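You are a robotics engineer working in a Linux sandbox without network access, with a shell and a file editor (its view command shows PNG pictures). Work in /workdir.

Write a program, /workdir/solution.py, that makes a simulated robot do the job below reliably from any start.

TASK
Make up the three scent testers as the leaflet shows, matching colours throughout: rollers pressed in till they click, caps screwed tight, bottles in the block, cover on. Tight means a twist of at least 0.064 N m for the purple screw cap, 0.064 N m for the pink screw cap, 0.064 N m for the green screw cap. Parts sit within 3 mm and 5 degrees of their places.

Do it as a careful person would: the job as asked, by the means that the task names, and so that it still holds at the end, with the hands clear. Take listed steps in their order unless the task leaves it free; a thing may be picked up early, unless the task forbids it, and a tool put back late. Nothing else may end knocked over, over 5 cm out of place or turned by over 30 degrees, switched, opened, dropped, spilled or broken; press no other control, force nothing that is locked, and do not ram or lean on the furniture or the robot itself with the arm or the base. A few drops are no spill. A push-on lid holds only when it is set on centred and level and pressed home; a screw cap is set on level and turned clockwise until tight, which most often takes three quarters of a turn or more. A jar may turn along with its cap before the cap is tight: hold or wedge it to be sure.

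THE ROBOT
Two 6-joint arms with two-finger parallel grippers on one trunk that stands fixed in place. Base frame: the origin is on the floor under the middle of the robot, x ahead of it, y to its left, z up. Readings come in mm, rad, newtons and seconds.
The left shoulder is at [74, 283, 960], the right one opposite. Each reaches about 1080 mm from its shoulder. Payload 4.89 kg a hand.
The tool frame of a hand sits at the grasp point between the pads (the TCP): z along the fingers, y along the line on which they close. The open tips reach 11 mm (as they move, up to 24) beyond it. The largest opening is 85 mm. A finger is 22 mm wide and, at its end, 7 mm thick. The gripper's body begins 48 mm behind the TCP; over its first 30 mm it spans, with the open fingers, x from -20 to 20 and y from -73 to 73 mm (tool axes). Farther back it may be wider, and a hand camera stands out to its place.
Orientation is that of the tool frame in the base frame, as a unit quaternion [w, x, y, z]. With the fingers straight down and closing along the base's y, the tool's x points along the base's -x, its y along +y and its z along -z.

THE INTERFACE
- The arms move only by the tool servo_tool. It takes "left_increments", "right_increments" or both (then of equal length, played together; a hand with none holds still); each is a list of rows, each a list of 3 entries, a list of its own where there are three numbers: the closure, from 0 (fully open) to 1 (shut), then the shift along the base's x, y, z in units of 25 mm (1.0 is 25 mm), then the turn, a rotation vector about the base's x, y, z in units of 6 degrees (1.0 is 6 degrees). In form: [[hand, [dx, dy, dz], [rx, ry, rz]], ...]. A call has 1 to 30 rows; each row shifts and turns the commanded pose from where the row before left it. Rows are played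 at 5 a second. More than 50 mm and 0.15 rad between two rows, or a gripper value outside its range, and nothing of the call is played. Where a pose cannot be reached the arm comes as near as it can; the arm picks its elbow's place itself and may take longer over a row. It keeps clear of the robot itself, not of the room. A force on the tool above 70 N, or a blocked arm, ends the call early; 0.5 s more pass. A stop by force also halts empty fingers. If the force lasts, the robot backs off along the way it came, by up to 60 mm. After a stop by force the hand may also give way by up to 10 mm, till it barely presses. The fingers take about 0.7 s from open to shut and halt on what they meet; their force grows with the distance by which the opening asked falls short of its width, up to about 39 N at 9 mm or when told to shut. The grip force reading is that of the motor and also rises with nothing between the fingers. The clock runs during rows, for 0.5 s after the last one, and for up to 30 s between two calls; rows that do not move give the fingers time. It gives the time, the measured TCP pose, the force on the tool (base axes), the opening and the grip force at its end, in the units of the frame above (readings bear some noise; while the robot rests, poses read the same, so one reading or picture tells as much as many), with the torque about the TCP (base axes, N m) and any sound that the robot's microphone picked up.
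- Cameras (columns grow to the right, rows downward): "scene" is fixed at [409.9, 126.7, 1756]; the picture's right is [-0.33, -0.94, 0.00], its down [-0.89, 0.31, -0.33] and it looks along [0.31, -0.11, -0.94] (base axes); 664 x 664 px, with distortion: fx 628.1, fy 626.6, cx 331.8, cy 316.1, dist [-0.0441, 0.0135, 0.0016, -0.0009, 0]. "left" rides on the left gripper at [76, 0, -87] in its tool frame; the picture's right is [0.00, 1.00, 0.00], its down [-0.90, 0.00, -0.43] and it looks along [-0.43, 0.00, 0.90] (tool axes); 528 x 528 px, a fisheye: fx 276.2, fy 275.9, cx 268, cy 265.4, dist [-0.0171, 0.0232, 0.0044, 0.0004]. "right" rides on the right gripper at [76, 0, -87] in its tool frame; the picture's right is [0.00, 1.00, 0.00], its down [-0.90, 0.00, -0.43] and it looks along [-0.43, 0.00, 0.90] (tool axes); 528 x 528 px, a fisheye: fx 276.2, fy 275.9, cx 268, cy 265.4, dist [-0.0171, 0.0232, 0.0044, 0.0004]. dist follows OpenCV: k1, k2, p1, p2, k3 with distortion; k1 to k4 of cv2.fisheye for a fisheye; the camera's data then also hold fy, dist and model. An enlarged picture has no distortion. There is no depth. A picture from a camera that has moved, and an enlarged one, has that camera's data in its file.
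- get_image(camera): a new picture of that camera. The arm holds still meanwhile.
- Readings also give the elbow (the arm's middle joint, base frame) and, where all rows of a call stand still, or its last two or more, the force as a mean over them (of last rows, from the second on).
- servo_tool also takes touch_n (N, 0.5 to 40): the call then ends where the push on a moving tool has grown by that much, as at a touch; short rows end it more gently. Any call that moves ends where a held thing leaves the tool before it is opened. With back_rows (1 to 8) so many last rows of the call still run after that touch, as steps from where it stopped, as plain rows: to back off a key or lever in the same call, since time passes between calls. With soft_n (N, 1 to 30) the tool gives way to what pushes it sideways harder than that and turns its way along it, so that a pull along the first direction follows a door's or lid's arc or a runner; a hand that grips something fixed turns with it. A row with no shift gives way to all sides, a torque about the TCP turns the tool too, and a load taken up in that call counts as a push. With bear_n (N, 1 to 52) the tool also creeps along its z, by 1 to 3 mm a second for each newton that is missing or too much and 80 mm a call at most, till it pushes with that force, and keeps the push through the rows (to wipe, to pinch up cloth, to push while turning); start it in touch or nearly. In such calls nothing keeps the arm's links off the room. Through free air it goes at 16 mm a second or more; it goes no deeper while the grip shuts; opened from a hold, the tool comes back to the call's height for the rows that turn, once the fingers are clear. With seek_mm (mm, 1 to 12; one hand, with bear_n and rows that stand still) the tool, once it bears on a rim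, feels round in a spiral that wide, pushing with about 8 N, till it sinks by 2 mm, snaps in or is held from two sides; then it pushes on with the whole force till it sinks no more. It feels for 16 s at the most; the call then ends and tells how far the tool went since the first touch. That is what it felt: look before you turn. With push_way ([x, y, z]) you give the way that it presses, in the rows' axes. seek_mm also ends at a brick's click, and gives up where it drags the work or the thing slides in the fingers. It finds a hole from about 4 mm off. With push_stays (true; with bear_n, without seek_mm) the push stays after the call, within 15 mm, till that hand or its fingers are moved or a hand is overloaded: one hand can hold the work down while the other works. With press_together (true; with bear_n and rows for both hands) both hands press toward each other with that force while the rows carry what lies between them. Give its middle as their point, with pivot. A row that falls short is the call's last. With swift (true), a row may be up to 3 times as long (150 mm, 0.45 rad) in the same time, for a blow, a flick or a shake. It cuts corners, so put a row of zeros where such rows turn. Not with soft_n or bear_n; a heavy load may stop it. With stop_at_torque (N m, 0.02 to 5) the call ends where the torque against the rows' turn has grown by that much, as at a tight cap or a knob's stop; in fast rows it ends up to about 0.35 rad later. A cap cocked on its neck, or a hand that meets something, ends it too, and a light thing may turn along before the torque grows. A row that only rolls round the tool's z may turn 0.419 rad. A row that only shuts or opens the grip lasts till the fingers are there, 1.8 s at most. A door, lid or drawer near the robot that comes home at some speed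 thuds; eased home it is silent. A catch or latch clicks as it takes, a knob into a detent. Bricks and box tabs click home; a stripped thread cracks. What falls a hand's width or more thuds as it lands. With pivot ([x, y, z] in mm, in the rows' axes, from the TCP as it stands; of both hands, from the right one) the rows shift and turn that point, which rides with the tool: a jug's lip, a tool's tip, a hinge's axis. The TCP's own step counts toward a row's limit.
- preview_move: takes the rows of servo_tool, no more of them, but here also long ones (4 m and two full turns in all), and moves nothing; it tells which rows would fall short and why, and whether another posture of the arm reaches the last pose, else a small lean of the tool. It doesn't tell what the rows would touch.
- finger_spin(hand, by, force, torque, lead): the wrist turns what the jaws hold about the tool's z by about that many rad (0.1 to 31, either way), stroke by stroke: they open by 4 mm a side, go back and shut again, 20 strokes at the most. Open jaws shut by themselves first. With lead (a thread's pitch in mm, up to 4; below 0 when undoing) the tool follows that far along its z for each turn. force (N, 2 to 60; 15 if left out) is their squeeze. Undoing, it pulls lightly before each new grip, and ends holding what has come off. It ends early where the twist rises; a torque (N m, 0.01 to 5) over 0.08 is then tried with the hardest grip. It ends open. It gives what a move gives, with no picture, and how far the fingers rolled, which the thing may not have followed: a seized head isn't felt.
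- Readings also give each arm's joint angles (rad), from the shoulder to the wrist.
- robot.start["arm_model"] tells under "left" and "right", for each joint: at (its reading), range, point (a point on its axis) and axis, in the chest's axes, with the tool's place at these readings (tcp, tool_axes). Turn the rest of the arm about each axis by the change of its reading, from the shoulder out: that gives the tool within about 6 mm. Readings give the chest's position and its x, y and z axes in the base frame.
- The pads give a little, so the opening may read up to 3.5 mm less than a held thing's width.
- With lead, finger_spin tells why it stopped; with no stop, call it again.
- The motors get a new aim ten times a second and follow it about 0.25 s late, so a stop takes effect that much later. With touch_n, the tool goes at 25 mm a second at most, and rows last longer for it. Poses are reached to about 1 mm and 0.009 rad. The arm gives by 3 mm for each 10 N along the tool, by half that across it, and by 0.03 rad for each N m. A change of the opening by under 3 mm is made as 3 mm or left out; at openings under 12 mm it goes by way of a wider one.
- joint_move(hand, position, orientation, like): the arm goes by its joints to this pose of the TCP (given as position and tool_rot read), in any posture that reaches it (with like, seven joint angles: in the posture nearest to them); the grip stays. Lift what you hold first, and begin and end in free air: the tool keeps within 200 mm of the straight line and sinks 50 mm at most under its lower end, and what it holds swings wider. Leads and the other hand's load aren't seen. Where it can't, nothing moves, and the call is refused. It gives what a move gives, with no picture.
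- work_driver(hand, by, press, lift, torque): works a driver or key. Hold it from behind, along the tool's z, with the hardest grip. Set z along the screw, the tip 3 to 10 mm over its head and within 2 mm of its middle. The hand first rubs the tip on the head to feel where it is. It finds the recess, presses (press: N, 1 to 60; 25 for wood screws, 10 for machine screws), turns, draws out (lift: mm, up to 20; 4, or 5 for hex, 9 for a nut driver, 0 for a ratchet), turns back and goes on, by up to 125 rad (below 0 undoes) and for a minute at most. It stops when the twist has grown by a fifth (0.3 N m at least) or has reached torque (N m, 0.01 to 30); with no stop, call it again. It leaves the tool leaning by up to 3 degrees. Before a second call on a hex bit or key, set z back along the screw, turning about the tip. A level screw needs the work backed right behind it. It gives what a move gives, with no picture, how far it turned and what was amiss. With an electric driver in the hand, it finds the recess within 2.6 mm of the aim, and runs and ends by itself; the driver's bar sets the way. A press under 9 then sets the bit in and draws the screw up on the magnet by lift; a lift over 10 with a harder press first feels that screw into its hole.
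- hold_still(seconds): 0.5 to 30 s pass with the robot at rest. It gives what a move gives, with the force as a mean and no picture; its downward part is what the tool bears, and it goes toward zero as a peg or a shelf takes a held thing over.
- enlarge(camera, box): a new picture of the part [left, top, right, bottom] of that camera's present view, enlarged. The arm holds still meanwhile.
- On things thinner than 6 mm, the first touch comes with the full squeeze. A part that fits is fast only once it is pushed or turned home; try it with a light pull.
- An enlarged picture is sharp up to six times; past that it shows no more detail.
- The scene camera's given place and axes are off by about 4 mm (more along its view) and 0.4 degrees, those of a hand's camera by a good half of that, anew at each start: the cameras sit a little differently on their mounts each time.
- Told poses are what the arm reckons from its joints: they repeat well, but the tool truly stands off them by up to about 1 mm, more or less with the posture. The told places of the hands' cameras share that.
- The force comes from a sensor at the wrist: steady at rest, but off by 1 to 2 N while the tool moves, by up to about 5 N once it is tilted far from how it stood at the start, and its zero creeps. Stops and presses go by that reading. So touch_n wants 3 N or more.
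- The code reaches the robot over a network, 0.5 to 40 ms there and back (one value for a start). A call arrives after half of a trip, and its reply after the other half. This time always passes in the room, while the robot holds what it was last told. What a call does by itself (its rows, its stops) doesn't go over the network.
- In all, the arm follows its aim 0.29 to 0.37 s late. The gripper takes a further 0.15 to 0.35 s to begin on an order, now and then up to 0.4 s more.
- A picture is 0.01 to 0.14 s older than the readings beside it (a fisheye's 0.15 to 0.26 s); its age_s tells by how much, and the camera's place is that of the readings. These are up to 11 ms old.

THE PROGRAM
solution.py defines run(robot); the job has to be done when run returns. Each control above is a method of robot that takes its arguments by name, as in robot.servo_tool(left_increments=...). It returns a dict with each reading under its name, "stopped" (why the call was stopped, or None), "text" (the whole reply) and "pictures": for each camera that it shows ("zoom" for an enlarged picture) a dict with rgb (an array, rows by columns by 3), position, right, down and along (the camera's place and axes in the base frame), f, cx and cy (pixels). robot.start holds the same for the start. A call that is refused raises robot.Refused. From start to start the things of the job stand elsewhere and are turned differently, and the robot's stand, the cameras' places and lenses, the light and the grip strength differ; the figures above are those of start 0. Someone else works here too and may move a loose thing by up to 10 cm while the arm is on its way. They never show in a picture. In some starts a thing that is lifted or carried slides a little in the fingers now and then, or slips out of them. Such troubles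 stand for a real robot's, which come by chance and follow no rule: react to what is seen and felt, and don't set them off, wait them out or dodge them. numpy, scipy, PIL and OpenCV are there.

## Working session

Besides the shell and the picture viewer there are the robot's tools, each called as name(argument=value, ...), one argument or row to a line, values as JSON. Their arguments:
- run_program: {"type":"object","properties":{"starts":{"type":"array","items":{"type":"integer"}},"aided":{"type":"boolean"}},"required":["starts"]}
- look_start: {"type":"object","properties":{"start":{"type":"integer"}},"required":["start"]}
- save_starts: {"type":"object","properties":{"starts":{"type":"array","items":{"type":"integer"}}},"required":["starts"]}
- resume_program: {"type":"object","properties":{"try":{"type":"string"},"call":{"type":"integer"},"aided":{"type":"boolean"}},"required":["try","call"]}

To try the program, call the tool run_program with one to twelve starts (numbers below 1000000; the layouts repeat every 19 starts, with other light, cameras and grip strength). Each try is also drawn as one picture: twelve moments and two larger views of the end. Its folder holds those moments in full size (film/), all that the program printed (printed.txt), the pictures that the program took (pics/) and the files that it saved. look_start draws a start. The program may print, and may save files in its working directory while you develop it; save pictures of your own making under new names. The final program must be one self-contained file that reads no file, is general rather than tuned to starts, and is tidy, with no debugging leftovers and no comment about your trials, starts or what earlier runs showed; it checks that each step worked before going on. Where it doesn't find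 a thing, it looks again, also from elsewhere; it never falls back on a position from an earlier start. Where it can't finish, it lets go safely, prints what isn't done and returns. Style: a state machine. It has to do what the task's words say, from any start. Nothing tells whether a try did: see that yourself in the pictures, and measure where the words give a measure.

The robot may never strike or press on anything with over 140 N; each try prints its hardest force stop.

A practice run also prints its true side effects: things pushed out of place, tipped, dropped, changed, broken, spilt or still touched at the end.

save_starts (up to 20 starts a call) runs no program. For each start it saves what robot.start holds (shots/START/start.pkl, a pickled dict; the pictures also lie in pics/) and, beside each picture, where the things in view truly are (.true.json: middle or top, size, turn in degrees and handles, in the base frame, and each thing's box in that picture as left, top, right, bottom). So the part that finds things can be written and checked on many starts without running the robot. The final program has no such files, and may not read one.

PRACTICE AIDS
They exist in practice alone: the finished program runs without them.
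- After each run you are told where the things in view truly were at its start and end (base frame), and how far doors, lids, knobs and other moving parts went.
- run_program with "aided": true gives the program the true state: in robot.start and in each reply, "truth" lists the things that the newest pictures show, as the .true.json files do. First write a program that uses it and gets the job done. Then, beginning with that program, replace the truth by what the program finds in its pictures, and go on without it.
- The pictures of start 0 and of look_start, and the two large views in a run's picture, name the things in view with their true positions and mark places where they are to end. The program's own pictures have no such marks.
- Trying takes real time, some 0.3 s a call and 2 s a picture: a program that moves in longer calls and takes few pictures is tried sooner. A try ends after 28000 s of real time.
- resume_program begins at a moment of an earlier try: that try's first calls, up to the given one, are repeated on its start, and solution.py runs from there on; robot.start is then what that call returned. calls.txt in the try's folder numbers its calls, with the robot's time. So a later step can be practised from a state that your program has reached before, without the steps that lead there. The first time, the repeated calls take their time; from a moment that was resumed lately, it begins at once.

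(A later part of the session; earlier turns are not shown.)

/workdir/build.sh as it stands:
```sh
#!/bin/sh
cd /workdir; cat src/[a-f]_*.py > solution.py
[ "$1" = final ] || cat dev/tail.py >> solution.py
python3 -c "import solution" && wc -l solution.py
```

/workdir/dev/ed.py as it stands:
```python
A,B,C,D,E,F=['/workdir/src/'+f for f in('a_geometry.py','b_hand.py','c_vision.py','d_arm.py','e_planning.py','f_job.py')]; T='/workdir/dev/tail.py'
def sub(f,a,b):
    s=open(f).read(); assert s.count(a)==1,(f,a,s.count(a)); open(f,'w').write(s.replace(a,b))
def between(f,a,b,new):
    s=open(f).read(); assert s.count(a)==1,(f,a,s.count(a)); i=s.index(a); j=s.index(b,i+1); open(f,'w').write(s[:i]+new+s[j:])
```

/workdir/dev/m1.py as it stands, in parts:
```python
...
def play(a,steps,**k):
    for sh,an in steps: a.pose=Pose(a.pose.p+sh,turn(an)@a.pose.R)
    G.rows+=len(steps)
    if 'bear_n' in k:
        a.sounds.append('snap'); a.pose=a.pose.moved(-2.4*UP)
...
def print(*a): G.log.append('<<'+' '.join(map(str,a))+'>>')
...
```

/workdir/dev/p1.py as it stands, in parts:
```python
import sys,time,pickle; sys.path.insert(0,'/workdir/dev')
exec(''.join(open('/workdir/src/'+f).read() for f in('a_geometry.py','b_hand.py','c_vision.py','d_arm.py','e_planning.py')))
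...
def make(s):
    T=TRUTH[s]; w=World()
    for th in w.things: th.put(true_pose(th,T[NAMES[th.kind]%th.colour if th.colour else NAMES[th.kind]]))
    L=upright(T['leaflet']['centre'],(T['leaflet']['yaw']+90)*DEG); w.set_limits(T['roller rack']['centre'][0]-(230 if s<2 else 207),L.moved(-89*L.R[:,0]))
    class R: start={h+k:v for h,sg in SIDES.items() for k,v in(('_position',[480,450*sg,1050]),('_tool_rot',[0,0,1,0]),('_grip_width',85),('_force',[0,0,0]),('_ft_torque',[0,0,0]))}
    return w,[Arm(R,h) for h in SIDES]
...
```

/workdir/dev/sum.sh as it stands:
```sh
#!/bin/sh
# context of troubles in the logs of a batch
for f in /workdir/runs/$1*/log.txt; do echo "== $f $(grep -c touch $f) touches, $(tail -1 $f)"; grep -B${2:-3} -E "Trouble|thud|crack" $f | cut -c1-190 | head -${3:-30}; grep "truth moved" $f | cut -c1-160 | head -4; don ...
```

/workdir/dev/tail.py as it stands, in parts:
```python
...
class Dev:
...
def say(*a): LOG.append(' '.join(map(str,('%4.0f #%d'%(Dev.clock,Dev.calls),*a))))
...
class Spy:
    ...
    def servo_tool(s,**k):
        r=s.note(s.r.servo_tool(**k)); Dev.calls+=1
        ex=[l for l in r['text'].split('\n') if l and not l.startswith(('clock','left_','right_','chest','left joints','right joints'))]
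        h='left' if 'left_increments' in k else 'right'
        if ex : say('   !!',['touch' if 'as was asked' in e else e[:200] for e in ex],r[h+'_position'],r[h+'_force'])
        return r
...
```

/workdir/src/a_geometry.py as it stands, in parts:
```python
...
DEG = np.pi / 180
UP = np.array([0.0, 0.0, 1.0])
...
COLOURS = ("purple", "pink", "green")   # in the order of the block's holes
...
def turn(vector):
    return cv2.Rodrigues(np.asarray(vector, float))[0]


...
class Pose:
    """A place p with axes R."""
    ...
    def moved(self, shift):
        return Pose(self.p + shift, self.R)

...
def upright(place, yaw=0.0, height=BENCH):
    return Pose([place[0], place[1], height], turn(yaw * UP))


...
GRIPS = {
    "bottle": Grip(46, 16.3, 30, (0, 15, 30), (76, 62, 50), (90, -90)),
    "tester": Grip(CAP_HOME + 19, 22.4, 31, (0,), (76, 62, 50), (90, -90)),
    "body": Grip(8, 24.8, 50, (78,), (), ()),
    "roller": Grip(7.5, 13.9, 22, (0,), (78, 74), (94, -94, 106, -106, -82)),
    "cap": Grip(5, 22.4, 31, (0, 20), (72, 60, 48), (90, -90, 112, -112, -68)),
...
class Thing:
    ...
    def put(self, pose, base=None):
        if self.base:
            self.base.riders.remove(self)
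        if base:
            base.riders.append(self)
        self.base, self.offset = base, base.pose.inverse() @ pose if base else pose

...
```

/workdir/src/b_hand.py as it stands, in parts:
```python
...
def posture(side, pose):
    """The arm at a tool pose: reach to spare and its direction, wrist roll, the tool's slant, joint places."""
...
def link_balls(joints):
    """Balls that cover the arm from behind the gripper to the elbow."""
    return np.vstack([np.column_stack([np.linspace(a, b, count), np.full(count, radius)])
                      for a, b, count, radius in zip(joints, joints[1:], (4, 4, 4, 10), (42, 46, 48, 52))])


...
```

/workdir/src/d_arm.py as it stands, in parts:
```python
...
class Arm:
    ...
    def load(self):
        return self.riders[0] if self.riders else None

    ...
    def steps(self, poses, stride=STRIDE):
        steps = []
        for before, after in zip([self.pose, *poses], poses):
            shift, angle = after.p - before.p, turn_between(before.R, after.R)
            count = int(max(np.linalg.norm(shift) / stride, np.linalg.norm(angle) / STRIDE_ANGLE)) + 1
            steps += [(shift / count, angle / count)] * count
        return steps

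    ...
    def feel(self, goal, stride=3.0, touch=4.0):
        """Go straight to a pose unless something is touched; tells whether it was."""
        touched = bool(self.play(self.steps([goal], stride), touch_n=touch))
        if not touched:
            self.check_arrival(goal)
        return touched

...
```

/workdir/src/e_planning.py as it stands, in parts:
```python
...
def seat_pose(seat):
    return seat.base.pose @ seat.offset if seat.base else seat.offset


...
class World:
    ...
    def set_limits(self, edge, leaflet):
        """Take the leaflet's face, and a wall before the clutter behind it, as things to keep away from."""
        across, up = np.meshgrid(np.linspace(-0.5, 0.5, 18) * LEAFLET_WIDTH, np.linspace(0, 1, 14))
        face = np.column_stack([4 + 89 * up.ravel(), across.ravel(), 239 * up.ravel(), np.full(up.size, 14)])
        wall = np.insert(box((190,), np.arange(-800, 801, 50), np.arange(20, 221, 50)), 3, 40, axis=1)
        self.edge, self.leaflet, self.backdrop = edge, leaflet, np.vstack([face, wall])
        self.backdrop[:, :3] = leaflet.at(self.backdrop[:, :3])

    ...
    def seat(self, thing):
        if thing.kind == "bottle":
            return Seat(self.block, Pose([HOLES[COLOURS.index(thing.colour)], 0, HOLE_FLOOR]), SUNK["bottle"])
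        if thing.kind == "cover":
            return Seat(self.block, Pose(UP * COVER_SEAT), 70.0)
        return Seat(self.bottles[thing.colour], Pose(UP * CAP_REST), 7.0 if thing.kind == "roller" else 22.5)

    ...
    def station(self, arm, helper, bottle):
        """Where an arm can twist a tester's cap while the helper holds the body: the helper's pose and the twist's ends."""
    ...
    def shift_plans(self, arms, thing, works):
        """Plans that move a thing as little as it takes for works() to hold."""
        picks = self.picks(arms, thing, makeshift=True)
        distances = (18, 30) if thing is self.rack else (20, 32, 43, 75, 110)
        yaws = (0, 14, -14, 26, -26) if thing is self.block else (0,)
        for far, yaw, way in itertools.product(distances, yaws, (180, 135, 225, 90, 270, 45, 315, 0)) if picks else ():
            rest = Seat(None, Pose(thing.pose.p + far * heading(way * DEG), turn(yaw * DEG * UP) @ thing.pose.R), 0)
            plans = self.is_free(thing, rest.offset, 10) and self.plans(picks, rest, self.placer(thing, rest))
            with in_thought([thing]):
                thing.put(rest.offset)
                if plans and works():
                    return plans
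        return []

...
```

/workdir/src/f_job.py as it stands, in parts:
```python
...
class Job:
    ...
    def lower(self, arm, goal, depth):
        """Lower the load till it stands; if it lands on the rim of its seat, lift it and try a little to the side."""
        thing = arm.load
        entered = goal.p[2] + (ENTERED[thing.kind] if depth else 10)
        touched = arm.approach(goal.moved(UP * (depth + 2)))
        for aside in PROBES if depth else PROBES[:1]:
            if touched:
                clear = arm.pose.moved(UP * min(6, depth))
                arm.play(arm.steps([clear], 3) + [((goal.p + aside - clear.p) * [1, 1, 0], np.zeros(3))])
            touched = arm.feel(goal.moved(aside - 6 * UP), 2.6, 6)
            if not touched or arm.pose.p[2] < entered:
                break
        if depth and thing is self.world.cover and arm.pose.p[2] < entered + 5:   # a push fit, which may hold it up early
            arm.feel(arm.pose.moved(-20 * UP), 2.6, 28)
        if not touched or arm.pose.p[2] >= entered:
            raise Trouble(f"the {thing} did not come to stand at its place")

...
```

```bash
cd /workdir; dev/sum.sh 024_start2 5 40; for s in 023_start5 023_start1 024_start2 024_start3 024_start4 024_start6; do echo $s; sed -n '/FETCH cover/,$p' runs/$s/log.txt | grep -E "held|touch|lowered|bore|block" | cut -c11-130; done
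```

```text
== /workdir/runs/024_start2/log.txt 37 touches, 1109 #648 cpu 24 3
 304 #192   hover green roller err [ 0.1 -0.3  0.2] 0 tilt 94 {'gr': 0.86, 'pa': 0.84} 
 311 #197   grasp 14.4 [0.  0.4 0. ]
 312 #199   lifted err [-0.4  0.  -0.1] 14 tilt 94 tool [ 0.3 -0.  -0.2] w 14.4 F [ 0.4  0.2 -0.4]
 319 #200    !! ['stopped in row 30 (right hand): the held thing left the tool; the commanded pose is now the measured one'] [779.7, -230.7, 838.8] [0.1, 0.6, -0.7]
 319 #200   block [703.7 -82.2] -74.9 z 0.6 err [-0.3 -0.2  0.6] 0 0.93 240
 319 #200 Trouble: the green roller slipped out of the fingers
--
 408 #258    !! ['touch'] [724.3, -139.3, 840.4] [-0.6, -0.8, 1.9]
 411 #260    !! ['touch'] [724.3, -140.5, 840.5] [-0.7, -0.5, 2.3]
 414 #262    !! ['touch'] [726.8, -142.2, 839.9] [-1.2, -0.5, 1.0]
 417 #264    !! ['touch'] [729.4, -140.9, 840.2] [-1.4, -0.7, 1.4]
 417 #264   lowered [ 2.8 -1.2  6.1] F [-1.4 -0.7  1.4]
 417 #264 Trouble: the green roller did not come to stand at its place
--
 598 #364 SCREWED pink cap [ 0.  -0.1 46.5]
 598 #364 FETCH pink bottle left 0 26 
 605 #367   block [703.8 -82.4] -75.1 z -0.2 err [-0.2 -0.4 -0.2] -0 0.93 260
 614 #373   grasp 22.4 [0.  0.7 0.5]
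 615 #374    !! ['stopped in row 3 (left hand): the held thing left the tool; the commanded pose is now the measured one'] [703.2, -81.9, 881.5] [0.0, 0.6, 0.1]
 615 #374 Trouble: the pink bottle slipped out of the fingers
 329 #204    ** truth moved purple screw cap [738.0, -277.0, 761.0] -> [759.0, -216.0, 762.0] 129.0 90
 329 #204    ** truth moved green roller [800.0, -187.0, 790.0] -> [792.0, -236.0, 757.0] 131.0 94
023_start5
  block [688.2 -30.2] -123.2 z -0.2 err [ 0.3 -0.2 -0.2] -0 0.88 161
  held err [ 0.   0.1 -0.3] -0 tilt 1 tool [ 0.1 -0.1 -0.3] w 53.9 F [-0.4  0.6 -0.4]
   !! ['touch'] [688.7, -30.5, 855.0] [-0.3, 0.0, 1.5]
  lowered [ 0.5 -0.7  0.2] F [-2.4 -0.3 17.4]
   !! ['touch'] [688.8, -29.7, 867.2] [-0.1, 0.0, 0.6]
   bore 48 z 866.5 [-10.3  -4.9  47.7] 0.02
023_start1
  block [822.9  43.7] -169.0 z 0.5 err [-1.1 -0.3  0.5] -0 0.89 142
  held err [-0.9 -0.6  1.6] 0 tilt 0 tool [-1.   0.4  1.6] w 54.1 F [ 0.5  0.4 -1. ]
   !! ['touch'] [823.2, 43.8, 854.8] [0.8, 0.0, 0.0]
  lowered [ 1.  -0.4  1. ] F [ 1.9  0.4 14.8]
   !! ['touch'] [823.1, 43.6, 868.9] [0.4, 0.2, 1.4]
   bore 48 z 868.1 [-7.8  4.3 45.8] 0.02
024_start2
  block [703.8 -83.5] -75.3 z -0.2 err [-0.2 -0.4 -0.2] -0 0.83 151
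  held err [-1.1  0.4  0.3] -0 tilt 1 tool [-0.7  1.   0.3] w 54.0 F [-0.9  0.4 -1. ]
   !! ['touch'] [705.0, -83.2, 858.5] [-0.6, 0.1, 1.6]
   !! ['touch'] [705.1, -83.0, 858.4] [-0.1, 0.5, 1.1]
   !! ['touch'] [702.5, -83.5, 854.8] [0.3, -0.4, 0.6]
  lowered [-0.8 -0.5  0.6] F [-0.5  0.1 16.5]
   !! ['touch'] [704.4, -83.5, 868.1] [0.0, 0.4, 0.3]
   bore 48 z 867.7 [-10.   -4.1  48.4] 0.01
024_start3
  block [754.1  75.2] -99.7 z -0.7 err [ 0.2  1.2 -0.7] -1 0.88 152
  held err [0.7 1.  0.9] 0 tilt 1 tool [-1.1 -0.5  0.9] w 54.1 F [-0.4 -0.5 -1.4]
   !! ['touch'] [754.4, 74.9, 847.8] [0.3, -0.3, -4.1]
   !! ['touch'] [754.8, 74.5, 844.4] [-0.8, -0.9, 1.3]
  lowered [ 0.2 -0.8  1.5] F [-0.8 -0.9  1.3]
   !! ['touch'] [755.2, 75.4, 867.9] [0.1, -0.7, 1.0]
   bore 48 z 867.3 [-10.1   4.4  47.6] 0.06
024_start4
  block [862.1 -43.6] -74.4 z 0.2 err [0.1 0.4 0.2] -0 0.89 220
  held err [0.5 0.5 1. ] -0 tilt 0 tool [0.2 0.6 1.1] w 53.9 F [-0.4  0.2 -0.9]
   !! ['hardest press of base, trunk or arm so far: 42 N', 'touch'] [861.7, -41.5, 856.9] [-1.0, -1.2, 0.7]
  lowered [0.3 0.6 0.7] F [-0.2  0.3 14. ]
   !! ['hardest press of base, trunk or arm so far: 42 N', 'touch'] [862.6, -43.3, 867.6] [-0.3, -0.3, 0.0]
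   bore 48 z 866.9 [-7.2 -3.1 47.1] -0.01
024_start6
  block [867.1  60. ] 78.7 z 0.1 err [0.1 1.  0.1] -0 0.99 122
  held err [0.  0.4 0.5] -0 tilt 1 tool [-0.4  0.1  0.5] w 54.0 F [-0.4 -0.1 -1.1]
   !! ['touch'] [867.7, 59.1, 854.2] [-0.4, 0.2, -2.1]
  lowered [ 0.8 -0.2  0.2] F [ 0.4 -0.5 13.6]
   !! ['touch'] [866.3, 59.8, 868.0] [-0.2, -0.9, 0.6]
   bore 48 z 867.4 [-8.2  2.8 47.3] 0.01
```

```bash
cd /workdir; sed -n '/Trouble: the green roller slipped/,/PRESSED green/p' runs/024_start2/log.txt | cut -c1-170; echo; grep -n -m1 -B6 "hardest" runs/024_start4/log.txt | cut -c1-200; grep -l hardest runs/02[2-4]*/log.txt
```

```text
 319 #200 Trouble: the green roller slipped out of the fingers
 329 #204    ** truth moved purple screw cap [738.0, -277.0, 761.0] -> [759.0, -216.0, 762.0] 129.0 90
 329 #204    ** truth moved green roller [800.0, -187.0, 790.0] -> [792.0, -236.0, 757.0] 131.0 94
 351 #222 searched; missing []
 351 #222        purple cap err [-0.7 -1.  -0.5] -90 tilt 90
 351 #222        green cap err [ 0.6 -7.8  0.5] 1 tilt 90
 351 #222 FETCH green roller right 74 15 
 362 #226   hover green roller err [ 0.6 -0.2  0.2] 12 tilt 94 {'gr': 0.76, 'pa': 0.83} 
 369 #231   grasp 14.4 [-0.3  0.  -0.6]
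 370 #233   lifted err [ 0.5 -0.4 -0. ] 22 tilt 94 tool [ 0.6  0.  -0.2] w 14.4 F [ 0.3  1.5 -0.5]
 374 #235   block [704.  -82.4] -75.0 z 0.0 err [-0.  -0.4  0. ] 0 0.98 209
 377 #237   held err [ 1.7 -1.5 -0.1] 0 tilt 0 tool [ 0.7 -0.5  2.1] w 12.4 F [-1.2 -0.3  1. ]
 380 #240    !! ['touch'] [726.8, -140.0, 840.3] [-1.2, 0.0, 0.8]
 384 #242    !! ['touch'] [728.2, -139.3, 840.6] [-0.8, -0.3, 1.2]
 387 #244    !! ['touch'] [725.1, -139.9, 840.5] [-1.2, -0.9, 2.2]
 390 #246    !! ['touch'] [727.2, -138.6, 840.5] [-1.1, -0.2, 1.3]
 393 #248    !! ['touch'] [725.8, -141.3, 840.4] [-1.3, -0.9, 1.1]
 396 #250    !! ['touch'] [725.6, -138.6, 840.5] [-0.3, 0.1, 1.9]
 399 #252    !! ['touch'] [727.6, -141.1, 840.0] [-1.4, -0.4, 0.9]
 402 #254    !! ['touch'] [729.2, -137.9, 840.7] [-1.0, -0.6, 0.8]
 405 #256    !! ['touch'] [726.6, -137.2, 840.3] [-1.0, -0.4, 1.5]
 408 #258    !! ['touch'] [724.3, -139.3, 840.4] [-0.6, -0.8, 1.9]
 411 #260    !! ['touch'] [724.3, -140.5, 840.5] [-0.7, -0.5, 2.3]
 414 #262    !! ['touch'] [726.8, -142.2, 839.9] [-1.2, -0.5, 1.0]
 417 #264    !! ['touch'] [729.4, -140.9, 840.2] [-1.4, -0.7, 1.4]
 417 #264   lowered [ 2.8 -1.2  6.1] F [-1.4 -0.7  1.4]
 417 #264 Trouble: the green roller did not come to stand at its place
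 420 #267   lifted err [ 2.3 -3.  -1. ] 0 tilt 7 tool [ 2.  -0.1  3.3] w 12.4 F [-1.1 -0.1 -0.4]
 427 #269   held err [-0.2 -0.4  3.7] -172 tilt 87 tool [ 1.6 -0.3  3.3] w 12.4 F [0.  0.2 0.2]
 429 #271    !! ['touch'] [775.0, -272.5, 781.2] [0.2, 0.3, 0.4]
 431 #273    !! ['touch'] [775.8, -272.8, 780.8] [0.1, 0.3, -0.2]
 431 #273   lowered [ 0.  -0.2  4.1] F [ 0.1  0.3 -0.2]
 465 #293 searched; missing []
 465 #293        green roller err [-1.  -2.   0.2] -70 tilt 94
 465 #293        purple cap err [-0.3 -0.5 -0.5] -90 tilt 90
 465 #293        green cap err [ 0.9 -7.2  0.5] 2 tilt 90
 465 #293 FETCH green roller right 78 24 
 476 #297   hover green roller err [-0.2 -0.4  0.2] -71 tilt 94 {'gr': 0.88, 'pa': 0.82} 
 483 #302   grasp 14.4 [ 0.9  0.1 -0.1]
 484 #304   lifted err [ 0.2  0.4 -0.1] -77 tilt 94 tool [-0.4  0.3  0. ] w 14.4 F [ 0.5  0.2 -0.1]
 491 #306   block [704.4 -83.3] -75.1 z 0.6 err [ 0.4 -1.3  0.6] -0 0.98 113
 493 #308   held err [ 0.2 -0.2 -0.2] 0 tilt 0 tool [ 0.3 -0.1  0.2] w 14.4 F [-1.8 -0.6  0.5]
 498 #312    !! ['touch'] [726.6, -141.0, 833.4] [-0.8, 0.0, 2.1]
 498 #312   lowered [-0.5 -0.2 -0.3] F [-0.8  0.   2.1]
 508 #317   block [703.9 -82.1] -75.0 z 0.5 err [-0.1 -0.1  0.5] -0 0.89 241
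 513 #321    !! ['touch'] [715.6, -122.6, 856.8] [0.2, 0.2, 1.7]
 515 #322    !! ['heard: snap'] [716.5, -122.1, 854.3] [-0.9, 0.4, 30.3]
 515 #322    bore 30 z 854.3 [-0.9  0.4 30.3] 0.0
 518 #324 PRESSED green roller

152- 814 #457 SCREWED green cap [ 0.  -0.1 46.6]
153- 814 #457 FETCH green bottle right 0 23 
154- 818 #460   block [860.7 -42.9] -74.6 z -0.2 err [-0.2  1.1 -0.2] 0 0.85 227
155- 827 #466   grasp 22.3 [ 1.2 -0.1 -0.2]
156- 848 #473    !! ['the left forearm leant on something, up to 9 N'] [760.8, -21.1, 811.8] [0.2, -0.1, -1.2]
157- 849 #474    !! ['the left forearm leant on something, up to 36 N'] [761.6, -25.2, 810.1] [0.3, -0.3, -0.3]
158: 850 #475    !! ['the left forearm leant on something, up to 42 N', 'hardest press of base, trunk or arm so far: 42 N'] [761.6, -25.8, 810.8] [2.3, 0.6, -0.1]
runs/024_start4/log.txt
```

```bash
cd /workdir; sed -n 159,168p runs/024_start4/log.txt | cut -c1-200; head -1 runs/024_start4/log.txt; ls runs/024_start4 runs/024_start4/film; cat > /tmp/t.py <<'EOF'
import sys; sys.path.insert(0,'/workdir/dev')
from p1 import *
np.set_printoptions(precision=2)
w,arms=make(4); w.set_limits(691,w.leaflet)
w.block.put(upright((860.7,-42.9),-74.6*DEG))
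for th in [*w.bottles.values(),*w.rollers.values(),*w.caps.values()]: th.put(seat_pose(w.seat(th)),w.seat(th).base)
for c in COLOURS:
  b=w.bottles[c]; b.grip=GRIPS['tester']
  for a,h in (arms,arms[::-1]):
    hold,(s,e)=w.station(a,h,b); P=posture(h.side,hold); print(c,h.name,hold.p,hold.R[:,2],'slant %.3f'%P.slant,P.out)
    if c=='green' and h.name=='left': print(P.joints); print(posture(a.side,s).joints); print(cdist(link_balls(P.joints)[:,:3],link_balls(posture(a.side,s).joints)[:,:3]).min())
EOF
OMP_NUM_THREADS=1 python3 /tmp/t.py
```

```text
 850 #475   grasp 24.8 [0.6 0.3 2.1]
 851 #476    !! ['the left forearm leant on something, up to 38 N', 'hardest press of base, trunk or arm so far: 42 N'] [760.6, -40.8, 875.0] [-3.0, -1.1, -0.9]
 853 #477    !! ['the left forearm leant on something, up to 27 N', 'hardest press of base, trunk or arm so far: 42 N'] [760.3, -40.7, 874.6] [-1.7, -1.6, -2.1]
 854 #478    !! ['the left forearm leant on something, up to 25 N', 'hardest press of base, trunk or arm so far: 42 N'] [760.3, -40.7, 874.7] [-3.8, -2.3, -0.8]
 855 #479    !! ['the left forearm leant on something, up to 27 N', 'hardest press of base, trunk or arm so far: 42 N'] [760.3, -40.7, 874.8] [-4.1, -2.7, -1.4]
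 856 #480    !! ['the left forearm leant on something, up to 27 N', 'hardest press of base, trunk or arm so far: 42 N'] [760.3, -40.8, 874.3] [-2.3, -1.9, -2.0]
 858 #481    !! ['the left forearm leant on something, up to 32 N', 'hardest press of base, trunk or arm so far: 42 N'] [760.2, -40.8, 874.5] [-2.2, -1.7, -2.9]
 859 #482    !! ['the left forearm leant on something, up to 29 N', 'hardest press of base, trunk or arm so far: 42 N'] [760.3, -40.7, 874.6] [-4.1, -2.9, -1.8]
 860 #483    !! ['the left forearm leant on something, up to 31 N', 'hardest press of base, trunk or arm so far: 42 N'] [760.1, -40.7, 874.5] [-2.2, -1.6, -2.7]
 861 #484    !! ['the left forearm leant on something, up to 30 N', 'hardest press of base, trunk or arm so far: 42 N'] [760.2, -40.7, 874.5] [-2.2, -2.0, -2.2]
  22 #12 survey 691.0 [975.7 -31.5 750. ]
runs/024_start4:
calls.txt
film
film.png
log.txt
pics
printed.txt
shots.pkl
solution.py

runs/024_start4/film:
00_0s.png
01_42s.png
02_72s.png
03_113s.png
04_162s.png
05_233s.png
06_298s.png
07_410s.png
08_576s.png
09_761s.png
10_847s.png
11_956s.png
purple right [761.   -13.89 808.73] [ 0.    0.98 -0.21] slant -0.977 [1.   0.05 0.  ]
purple left [801.   -26.11 808.73] [ 0.   -0.98 -0.21] slant -0.973 [ 0.99 -0.1   0.  ]
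pink right [761.   -53.89 808.73] [ 0.    0.98 -0.21] slant -0.978 [ 1.   -0.01  0.  ]
pink left [761.   -26.11 808.73] [ 0.   -0.98 -0.21] slant -0.973 [ 0.99 -0.11  0.  ]
green right [801.   -53.89 808.73] [ 0.    0.98 -0.21] slant -0.978 [ 1.   -0.01  0.  ]
green left [761.   -26.11 808.73] [ 0.   -0.98 -0.21] slant -0.973 [ 0.99 -0.11  0.  ]
[[ 761.     96.16  834.72]
 [ 761.    225.28  862.17]
 [ 658.64  221.5   807.78]
 [ 686.18  353.33  814.46]
 [ 449.18  378.56 1125.68]]
[[ 761.    -40.    999.55]
 [ 761.    -40.   1131.55]
 [ 652.13  -77.04 1116.55]
 [ 709.48 -199.07 1116.55]
 [ 358.75 -318.37 1244.68]]
213.79648360160738
```

View /workdir/runs/024_start4/film/10_847s.png

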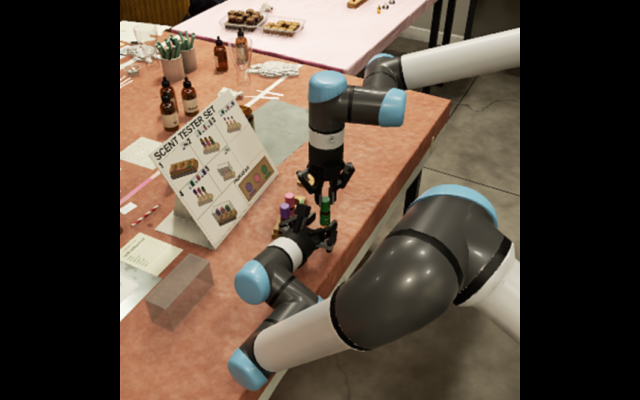

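```bash
cd /workdir; python3 - <<'EOF'
import pickle,glob,numpy as np
for f in sorted(glob.glob('shots/*/start.pkl'))[:19:3]:
    s=pickle.load(open(f,'rb')); print(f,s['chest position'],np.round(s['chest axes'][0],4),[j['point'] for j in s['arm_model']['left']['joints']][:1] if 'joints' in s['arm_model']['left'] else s['arm_model']['left'].keys())
s=pickle.load(open('shots/4/start.pkl','rb')); print(s['arm_model']['left'])
EOF
cp solution.py /tmp/sol_keep.py; cat > solution.py <<'EOF'
def run(robot):
    s=robot.start
    for k in ('left_position','left_tool_rot','left_joint angles','left_elbow','right_joint angles'): print(k,s[k])
EOF
```

```text
shots/0/start.pkl [-0.1, 0.0, 960.0] [ 1.e+00 -2.e-04  0.e+00] dict_keys(['at', 'range', 'point', 'axis', 'slides', 'tcp', 'tool_axes'])
shots/11/start.pkl [-0.1, 0.1, 960.1] [ 1.e+00 -2.e-04  0.e+00] dict_keys(['at', 'range', 'point', 'axis', 'slides', 'tcp', 'tool_axes'])
shots/14/start.pkl [-0.2, -0.1, 960.1] [ 1.e+00 -2.e-04  0.e+00] dict_keys(['at', 'range', 'point', 'axis', 'slides', 'tcp', 'tool_axes'])
shots/17/start.pkl [0.0, -0.1, 960.0] [ 1.e+00 -2.e-04  0.e+00] dict_keys(['at', 'range', 'point', 'axis', 'slides', 'tcp', 'tool_axes'])
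shots/3/start.pkl [-0.0, 0.1, 959.9] [ 1.e+00 -2.e-04  0.e+00] dict_keys(['at', 'range', 'point', 'axis', 'slides', 'tcp', 'tool_axes'])
shots/6/start.pkl [-0.0, -0.1, 960.0] [ 1.e+00 -2.e-04  0.e+00] dict_keys(['at', 'range', 'point', 'axis', 'slides', 'tcp', 'tool_axes'])
shots/9/start.pkl [-0.1, -0.0, 960.0] [ 1.e+00 -2.e-04  0.e+00] dict_keys(['at', 'range', 'point', 'axis', 'slides', 'tcp', 'tool_axes'])
{'at': [-0.88034, -0.30194, 0.0, 2.03593, 1.73364, 1.56992, -0.8786], 'range': [[-2.96706, 2.96706], [-1.65806, 1.95477], [0.0, 0.0], [0.03491, 2.86234], [-1.15192, 4.76475], [-2.96706, 2.96706], [-3.05433, 3.05433]], 'point': [[60.0, 420.0, 0.0], [166.4, 332.1, 0.0], [166.4, 332.1, 0.0], [-15.1, 318.1, 405.8], [231.2, 616.3, 342.1], [329.2, 535.4, 342.1], [392.9, 612.4, 242.1]], 'axis': [[0.0, 0.0, -1.0], [-0.7709, 0.6369, 0.0], [0.0, 0.0, 0.0], [-0.7709, 0.6369, 0.0], [0.7709, -0.6369, 0.0], [0.6369, 0.7709, -0.0002], [-0.0006, 0.0007, 1.0]], 'slides': [False, False, False, False, False, False, False], 'tcp': [393.0, 612.3, 100.1], 'tool_axes': [[-1.0, -0.0016, -0.0006], [-0.0016, 1.0, -0.0007], [0.0006, -0.0007, -1.0]]}
```

resume_program(
  try="024_start4",
  call=475,
)

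```text
start 4: the program ran to its end; ended at 850 s after 0 calls; force stops 0; side effects: ts green is still touched; ts green cap is still touched; picture: runs/025_start4/film.png
truly, at the start (base frame, mm): tester block middle [879.0, -42.0, 765.0], turned -101.0 degrees; purple tester bottle middle [713.0, -170.0, 779.0], turned -52.0 degrees; pink tester bottle middle [854.0, 280.0, 779.0], turned -35.0 degrees; green tester bottle middle [809.0, 226.0, 779.0], turned 177.0 degrees; clear cover middle [926.0, 290.0, 789.0], turned -89.0 degrees; purple roller middle [818.0, 78.0, 757.0], turned -160.0 degrees; purple screw cap middle [771.0, -316.0, 761.0], turned -135.0 degrees; pink roller middle [850.0, -278.0, 757.0], turned 79.0 degrees; pink screw cap middle [804.0, -159.0, 761.0], turned -28.0 degrees; green roller middle [884.0, -146.0, 757.0], turned 119.0 degrees; green screw cap middle [797.0, -63.0, 761.0], turned 111.0 degrees; roller rack middle [900.0, -240.0, 756.0], turned -90.0 degrees
truly, at the end (base frame, mm): tester block middle [861.0, -44.0, 765.0], turned -75.0 degrees; purple tester bottle middle [850.0, -4.0, 787.0], turned 178.0 degrees; pink tester bottle middle [861.0, -43.0, 787.0], turned -54.0 degrees; green tester bottle middle [761.0, -42.0, 815.0], turned -84.0 degrees; clear cover middle [926.0, 290.0, 789.0], turned -89.0 degrees; purple screw cap middle [850.0, -4.0, 820.0], turned -162.0 degrees; pink roller middle [861.0, -43.0, 820.0], turned 41.0 degrees; pink screw cap middle [861.0, -43.0, 820.0], turned 166.0 degrees; green screw cap middle [761.0, -42.0, 849.0], turned 176.0 degrees; roller rack middle [900.0, -240.0, 756.0], turned -90.0 degrees; leaflet middle [1066.0, -26.0, 870.0], turned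 -85.0 degrees; record card middle [1098.0, 214.0, 751.0], turned -88.0 degrees
left_position [761.7, -25.5, 810.9]
left_tool_rot [-0.446, -0.547, 0.551, -0.446]
left_joint angles [0.105, 1.171, 0.0, 1.312, 2.936, 0.229, 2.032]
left_elbow [449.0, 372.1, 1124.9]
right_joint angles [0.328, 0.838, 0.0, 1.065, 1.902, 1.574, -2.021]
```

```bash
cd /workdir; cp /tmp/sol_keep.py solution.py; cat > /tmp/t.py <<'EOF'
import sys; sys.path.insert(0,'/workdir/dev')
from p1 import *
m=pickle.load(open('shots/4/start.pkl','rb'))['arm_model']['left']
q=[0.105, 1.171, 0.0, 1.312, 2.936, 0.229, 2.032]
P=np.array(m['point']+[m['tcp']]); A=np.array(m['axis'])
for i in range(7):
    Rm=turn(A[i]*(q[i]-m['at'][i])); P[i+1:]=(P[i+1:]-P[i])@Rm.T+P[i]; A[i+1:]=A[i+1:]@Rm.T
print(P+[0,0,960])
pose=Pose([761.7,-25.5,810.9],Rotation.from_quat(np.roll([-0.446, -0.547, 0.551, -0.446],-1)).as_matrix()); print(pose.R[:,2]); print(posture(1,pose).joints)
EOF
OMP_NUM_THREADS=1 python3 /tmp/t.py
```

```text
[[  60.   420.   960. ]
 [  45.5  282.7  960. ]
 [  45.5  282.7  960. ]
 [ 448.6  372.  1125.5]
 [ 687.2  346.9  815.5]
 [ 673.9  220.5  815.5]
 [ 763.   113.2  838.8]
 [ 762.5  -25.8  809.8]]
[-0.  -1.  -0.2]
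[[ 762.1   96.8  836.5]
 [ 762.6  226.   863.5]
 [ 659.6  222.2  810.5]
 [ 687.   354.1  817. ]
 [ 448.6  379.1 1127.2]]
```

```bash
cd /workdir; cat > /tmp/e.py <<'EOF'
exec(open('/workdir/dev/ed.py').read())
sub(B,'''    return np.vstack([np.column_stack([np.linspace(a, b, count), np.full(count, radius)])
                      for a, b, count, radius in zip(joints, joints[1:], (4, 4, 4, 10), (42, 46, 48, 52))])
''','''    return np.vstack([np.linspace([*a, radii[0]], [*b, radii[1]], count) for a, b, count, radii
                      in zip(joints, joints[1:], (4, 4, 4, 10), ((42, 46), (50, 58), (58, 78), (62, 56)))])
''')
sub(E,'(0, 14, -14, 26, -26)','(0, 12, -12, 23, -23)')
sub(F,'''            arm.feel(arm.pose.moved(-20 * UP), 2.6, 28)
''','''            arm.play(arm.steps([arm.pose.moved(-20 * UP)], 2.6), touch_n=28)
''')
sub(T,'''        if ex : say(''','''        ex=[e for e in ex if not e.startswith('hardest')]
        if any('leant' in e for e in ex): builtins.print(Dev.calls,ex)
        if ex : say(''')
EOF
python3 /tmp/e.py; ./build.sh; export OMP_NUM_THREADS=1; (python3 dev/m1.py "range(0,38,2)" > /tmp/m0.txt 2>&1 &  python3 dev/m1.py "range(1,38,2)" > /tmp/m1.txt 2>&1; wait); cat /tmp/m0.txt /tmp/m1.txt | grep -E "RELAY|<<" | cut -c1-230
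```

```text
1732 solution.py
2 9s 1924 RELAY-piR:r-94(44) 
4 12s 2146 RELAY-block:r12(23) RELAY-grC:r72(45) RELAY-piR:r106(30) 
6 13s 1987 RELAY-block:l12(13) RELAY-grR:l-94(39) RELAY-puC:r90(45) 
10 11s 1948 RELAY-block:l12(22) RELAY-grC:l60(50) 
12 11s 2009 RELAY-rack:r0(25) RELAY-puR:r-94(46) RELAY-puC:r-90(42) 
14 9s 2034 RELAY-piR:l78(44) 
16 11s 2056 RELAY-piR:r94(45) RELAY-puC:l90(39) 
20 9s 1954 RELAY-piR:r-94(46) 
22 11s 2086 RELAY-grR:l94(46) RELAY-grC:l90(46) 
32 8s 1818 RELAY-piR:r74(41) RELAY-grR:r-94(45) 
1 9s 1950 RELAY-piR:r-94(46) 
3 11s 2110 RELAY-grR:l94(46) RELAY-grC:l90(46) 
13 9s 1878 RELAY-piR:r78(50) RELAY-grR:r-94(45) 
21 9s 1924 RELAY-piR:r-94(44) 
23 12s 2106 RELAY-block:r12(23) RELAY-grC:r72(45) 
25 12s 1956 RELAY-block:l12(20) RELAY-grR:l-94(44) RELAY-puC:r90(45) 
29 13s 1959 RELAY-block:l12(20) RELAY-grC:l60(50) 
31 12s 2023 RELAY-rack:r0(25) RELAY-puR:r-94(46) RELAY-puC:r-90(42) 
33 9s 2032 RELAY-piR:l78(44) 
35 11s 2064 RELAY-piR:r94(46) RELAY-puC:l90(41) 
```

run_program(
  starts=[7,8,9,10,11,12],
  aided=true,
)

```text
start 7: the program ran to its end; ended at 940 s after 562 calls; force stops 0; side effects: none; picture: runs/026_start7/film.png
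truly, at the start (base frame, mm): tester block middle [795.0, -8.0, 765.0], turned -86.0 degrees; purple tester bottle middle [676.0, 299.0, 779.0], turned -71.0 degrees; pink tester bottle middle [712.0, 189.0, 779.0], turned -120.0 degrees; green tester bottle middle [667.0, -80.0, 779.0], turned 56.0 degrees; clear cover middle [768.0, 360.0, 789.0], turned 91.0 degrees; purple roller middle [687.0, -189.0, 757.0], turned -160.0 degrees; purple screw cap middle [680.0, -132.0, 761.0], turned 29.0 degrees; pink roller middle [799.0, 131.0, 757.0], turned 141.0 degrees; pink screw cap middle [677.0, -246.0, 761.0], turned 6.0 degrees; green roller middle [733.0, -201.0, 757.0], turned -77.0 degrees; green screw cap middle [720.0, 112.0, 761.0], turned -17.0 degrees; roller rack middle [800.0, -190.0, 756.0], turned -90.0 degrees; paper straw middle [1010.0, 428.0, 756.0], turned 176.0 degrees; record card middle [998.0, 264.0, 751.0], turned -88.0 degrees; instruction card middle [1034.0, 413.0, 752.0], turned -90.0 degrees; scent menu middle [1040.0, 420.0, 751.0], turned -91.0 degrees
truly, at the end (base frame, mm): tester block middle [798.0, -10.0, 765.0], turned -86.0 degrees; purple tester bottle middle [795.0, 33.0, 787.0], turned 142.0 degrees; pink tester bottle middle [798.0, -9.0, 787.0], turned 89.0 degrees; green tester bottle middle [801.0, -52.0, 787.0], turned -48.0 degrees; clear cover middle [799.0, -10.0, 805.0], turned -86.0 degrees; purple roller middle [795.0, 33.0, 820.0], turned 138.0 degrees; purple screw cap middle [795.0, 33.0, 820.0], turned 146.0 degrees; pink roller middle [798.0, -9.0, 820.0], turned 143.0 degrees; pink screw cap middle [798.0, -9.0, 820.0], turned 129.0 degrees; green roller middle [801.0, -52.0, 820.0], turned 151.0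 degrees; green screw cap middle [801.0, -52.0, 820.0], turned -36.0 degrees
Trouble: the green bottle slipped out of the fingers
Trouble: the pink cap slipped out of the fingers
The three testers are made up.

start 8: the program ran to its end; ended at 1004 s after 575 calls; force stops 0; side effects: none; picture: runs/026_start8/film.png
truly, at the start (base frame, mm): tester block middle [842.0, 140.0, 765.0], turned 20.0 degrees; purple tester bottle middle [832.0, -12.0, 779.0], turned -161.0 degrees; pink tester bottle middle [784.0, 283.0, 779.0], turned 134.0 degrees; green tester bottle middle [719.0, 175.0, 779.0], turned 69.0 degrees; clear cover middle [832.0, 469.0, 789.0], turned 13.0 degrees; purple roller middle [740.0, -165.0, 757.0], turned 38.0 degrees; purple screw cap middle [733.0, 43.0, 761.0], turned 66.0 degrees; pink roller middle [851.0, 301.0, 757.0], turned -150.0 degrees; pink screw cap middle [831.0, -129.0, 761.0], turned 35.0 degrees; green roller middle [821.0, -74.0, 757.0], turned 103.0 degrees; green screw cap middle [789.0, 231.0, 761.0], turned 72.0 degrees
truly, at the end (base frame, mm): tester block middle [843.0, 140.0, 765.0], turned 20.0 degrees; purple tester bottle middle [803.0, 125.0, 787.0], turned 76.0 degrees; pink tester bottle middle [843.0, 139.0, 787.0], turned -4.0 degrees; green tester bottle middle [883.0, 154.0, 787.0], turned -40.0 degrees; clear cover middle [843.0, 139.0, 805.0], turned 20.0 degrees; purple roller middle [803.0, 125.0, 820.0], turned 151.0 degrees; purple screw cap middle [803.0, 125.0, 820.0], turned -73.0 degrees; pink roller middle [843.0, 139.0, 820.0], turned -53.0 degrees; pink screw cap middle [843.0, 139.0, 820.0], turned -113.0 degrees; green roller middle [883.0, 154.0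, 820.0], turned -24.0 degrees; green screw cap middle [883.0, 154.0, 820.0], turned 157.0 degrees
truly, parts that move: spray button slides from 0 (shut) to 4 (open) mm: -0 at the start, -0 to -0 on the way, -0 at the end
Trouble: the block is not where it was
Trouble: the purple cap did not come to stand at its place
The three testers are made up.

start 9: the program ran to its end; ended at 1357 s after 732 calls; force stops 0; side effects: none; picture: runs/026_start9/film.png
truly, at the start (base frame, mm): tester block middle [825.0, 130.0, 765.0], turned 99.0 degrees; purple tester bottle middle [748.0, -22.0, 779.0], turned -177.0 degrees; pink tester bottle middle [794.0, -2.0, 779.0], turned 65.0 degrees; green tester bottle middle [858.0, -51.0, 779.0], turned -45.0 degrees; clear cover middle [771.0, 272.0, 789.0], turned 20.0 degrees; purple roller middle [747.0, -89.0, 757.0], turned -44.0 degrees; purple screw cap middle [727.0, -299.0, 761.0], turned -111.0 degrees; pink roller middle [705.0, -404.0, 757.0], turned -47.0 degrees; pink screw cap middle [799.0, -68.0, 761.0], turned 27.0 degrees; green roller middle [679.0, -231.0, 757.0], turned -95.0 degrees; green screw cap middle [712.0, 51.0, 761.0], turned 47.0 degrees; roller rack middle [850.0, -240.0, 756.0], turned -90.0 degrees
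truly, at the end (base frame, mm): tester block middle [826.0, 130.0, 765.0], turned 98.0 degrees; purple tester bottle middle [832.0, 88.0, 787.0], turned 57.0 degrees; pink tester bottle middle [826.0, 129.0, 787.0], turned -74.0 degrees; green tester bottle middle [820.0, 171.0, 787.0], turned 149.0 degrees; clear cover middle [788.0, 226.0, 793.0], turned 22.0 degrees; purple roller middle [832.0, 88.0, 820.0], turned 160.0 degrees; purple screw cap middle [832.0, 88.0, 820.0], turned -14.0 degrees; pink roller middle [826.0, 129.0, 820.0], turned 145.0 degrees; pink screw cap middle [826.0, 129.0, 820.0], turned -27.0 degrees; green roller middle [820.0, 171.0, 820.0], turned 162.0 degrees; green screw cap middle [820.0, 171.0, 820.0], turned -20.0 degrees
Trouble: the green bottle slipped out of the fingers
Trouble: the cover slipped out of the fingers
Trouble: not found: cover
Trouble: not found: cover
Trouble: not found: cover
Trouble: not found: cover
Trouble: not found: cover
Not done: cover

start 10: the program ran to its end; ended at 1038 s after 618 calls; force stops 0; side effects: none; picture: runs/026_start10/film.png
truly, at the start (base frame, mm): tester block middle [883.0, 47.0, 765.0], turned 80.0 degrees; purple tester bottle middle [809.0, 101.0, 779.0], turned -2.0 degrees; pink tester bottle middle [807.0, 197.0, 779.0], turned 10.0 degrees; green tester bottle middle [876.0, 158.0, 779.0], turned -62.0 degrees; clear cover middle [896.0, 309.0, 789.0], turned 26.0 degrees; purple roller middle [947.0, -87.0, 757.0], turned 156.0 degrees; purple screw cap middle [960.0, -289.0, 761.0], turned -72.0 degrees; pink roller middle [820.0, -131.0, 757.0], turned -174.0 degrees; pink screw cap middle [804.0, -193.0, 761.0], turned 141.0 degrees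; green roller middle [896.0, -255.0, 757.0], turned 173.0 degrees; green screw cap middle [956.0, 14.0, 761.0], turned -36.0 degrees
truly, at the end (base frame, mm): tester block middle [852.0, -10.0, 765.0], turned 81.0 degrees; purple tester bottle middle [845.0, -51.0, 787.0], turned -85.0 degrees; pink tester bottle middle [852.0, -10.0, 787.0], turned -32.0 degrees; green tester bottle middle [858.0, 31.0, 787.0], turned 137.0 degrees; clear cover middle [853.0, -11.0, 805.0], turned -99.0 degrees; purple roller middle [845.0, -51.0, 820.0], turned 161.0 degrees; purple screw cap middle [845.0, -51.0, 820.0], turned -30.0 degrees; pink roller middle [852.0, -10.0, 820.0], turned 29.0 degrees; pink screw cap middle [852.0, -10.0, 820.0], turned -48.0 degrees; green roller middle [858.0, 31.0, 820.0], turned 21.0 degrees; green screw cap middle [858.0, 31.0, 820.0], turned 137.0 degrees
Trouble: the block is not where it was
Trouble: the purple bottle is not where it was
Trouble: the purple bottle is not where it was
The three testers are made up.

start 11: the program ran to its end; ended at 961 s after 565 calls; force stops 0; side effects: none; picture: runs/026_start11/film.png
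truly, at the start (base frame, mm): tester block middle [841.0, 126.0, 765.0], turned -65.0 degrees; purple tester bottle middle [748.0, 209.0, 779.0], turned -175.0 degrees; pink tester bottle middle [734.0, 322.0, 779.0], turned -141.0 degrees; green tester bottle middle [871.0, 520.0, 779.0], turned -45.0 degrees; clear cover middle [824.0, 307.0, 789.0], turned -89.0 degrees; purple roller middle [877.0, 14.0, 757.0], turned 71.0 degrees; purple screw cap middle [836.0, -105.0, 761.0], turned -27.0 degrees; pink roller middle [749.0, -226.0, 757.0], turned 178.0 degrees; pink screw cap middle [756.0, -143.0, 761.0], turned -18.0 degrees; green roller middle [797.0, -15.0, 757.0], turned -150.0 degrees; green screw cap middle [714.0, 28.0, 761.0], turned 118.0 degrees; roller rack middle [900.0, -90.0, 756.0], turned -90.0 degrees
truly, at the end (base frame, mm): tester block middle [842.0, 123.0, 765.0], turned -67.0 degrees; purple tester bottle middle [826.0, 162.0, 787.0], turned 60.0 degrees; pink tester bottle middle [842.0, 123.0, 787.0], turned 73.0 degrees; green tester bottle middle [858.0, 85.0, 787.0], turned 156.0 degrees; clear cover middle [843.0, 123.0, 805.0], turned -67.0 degrees; purple roller middle [826.0, 162.0, 820.0], turned 80.0 degrees; purple screw cap middle [826.0, 162.0, 820.0], turned 137.0 degrees; pink roller middle [842.0, 123.0, 820.0], turned 110.0 degrees; pink screw cap middle [842.0, 123.0, 820.0], turned 151.0 degrees; green roller middle [858.0, 85.0, 820.0], turned 154.0 degrees; green screw cap middle [858.0, 85.0, 820.0], turned -12.0 degrees
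truly, parts that move: spray button slides from 0 (shut) to 4 (open) mm: -0 at the start, -0 to -0 on the way, -0 at the end
Trouble: the pink roller slipped out of the fingers
Trouble: the fingers met something on their way to the pink roller
The three testers are made up.

start 12: the program ran to its end; ended at 926 s after 548 calls; force stops 0; side effects: none; picture: runs/026_start12/film.png
truly, at the start (base frame, mm): tester block middle [753.0, -33.0, 765.0], turned 176.0 degrees; purple tester bottle middle [671.0, 51.0, 779.0], turned 15.0 degrees; pink tester bottle middle [794.0, 127.0, 779.0], turned -86.0 degrees; green tester bottle middle [683.0, 173.0, 779.0], turned -164.0 degrees; clear cover middle [726.0, 258.0, 789.0], turned -22.0 degrees; purple roller middle [794.0, -314.0, 757.0], turned -10.0 degrees; purple screw cap middle [669.0, -237.0, 761.0], turned -177.0 degrees; pink roller middle [835.0, -226.0, 757.0], turned -122.0 degrees; pink screw cap middle [649.0, -128.0, 761.0], turned -104.0 degrees; green roller middle [647.0, -12.0, 757.0], turned -118.0 degrees; green screw cap middle [740.0, 67.0, 761.0], turned -91.0 degrees; roller rack middle [800.0, -190.0, 756.0], turned -90.0 degrees; metal sheet middle [1029.0, -338.0, 751.0], turned -93.0 degrees; leaflet middle [956.0, 26.0, 870.0], turned -89.0 degrees
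truly, at the end (base frame, mm): tester block middle [753.0, -34.0, 765.0], turned 176.0 degrees; purple tester bottle middle [794.0, -36.0, 787.0], turned -127.0 degrees; pink tester bottle middle [753.0, -34.0, 787.0], turned 122.0 degrees; green tester bottle middle [711.0, -31.0, 787.0], turned 48.0 degrees; clear cover middle [753.0, -34.0, 805.0], turned -3.0 degrees; purple roller middle [794.0, -36.0, 820.0], turned 153.0 degrees; purple screw cap middle [794.0, -36.0, 820.0], turned -23.0 degrees; pink roller middle [753.0, -34.0, 820.0], turned 145.0 degrees; pink screw cap middle [753.0, -34.0, 820.0], turned -136.0 degrees; green roller middle [711.0, -31.0, 820.0], turned 161.0 degrees; green screw cap middle [711.0, -31.0, 820.0], turned -115.0 degrees
The three testers are made up.
```

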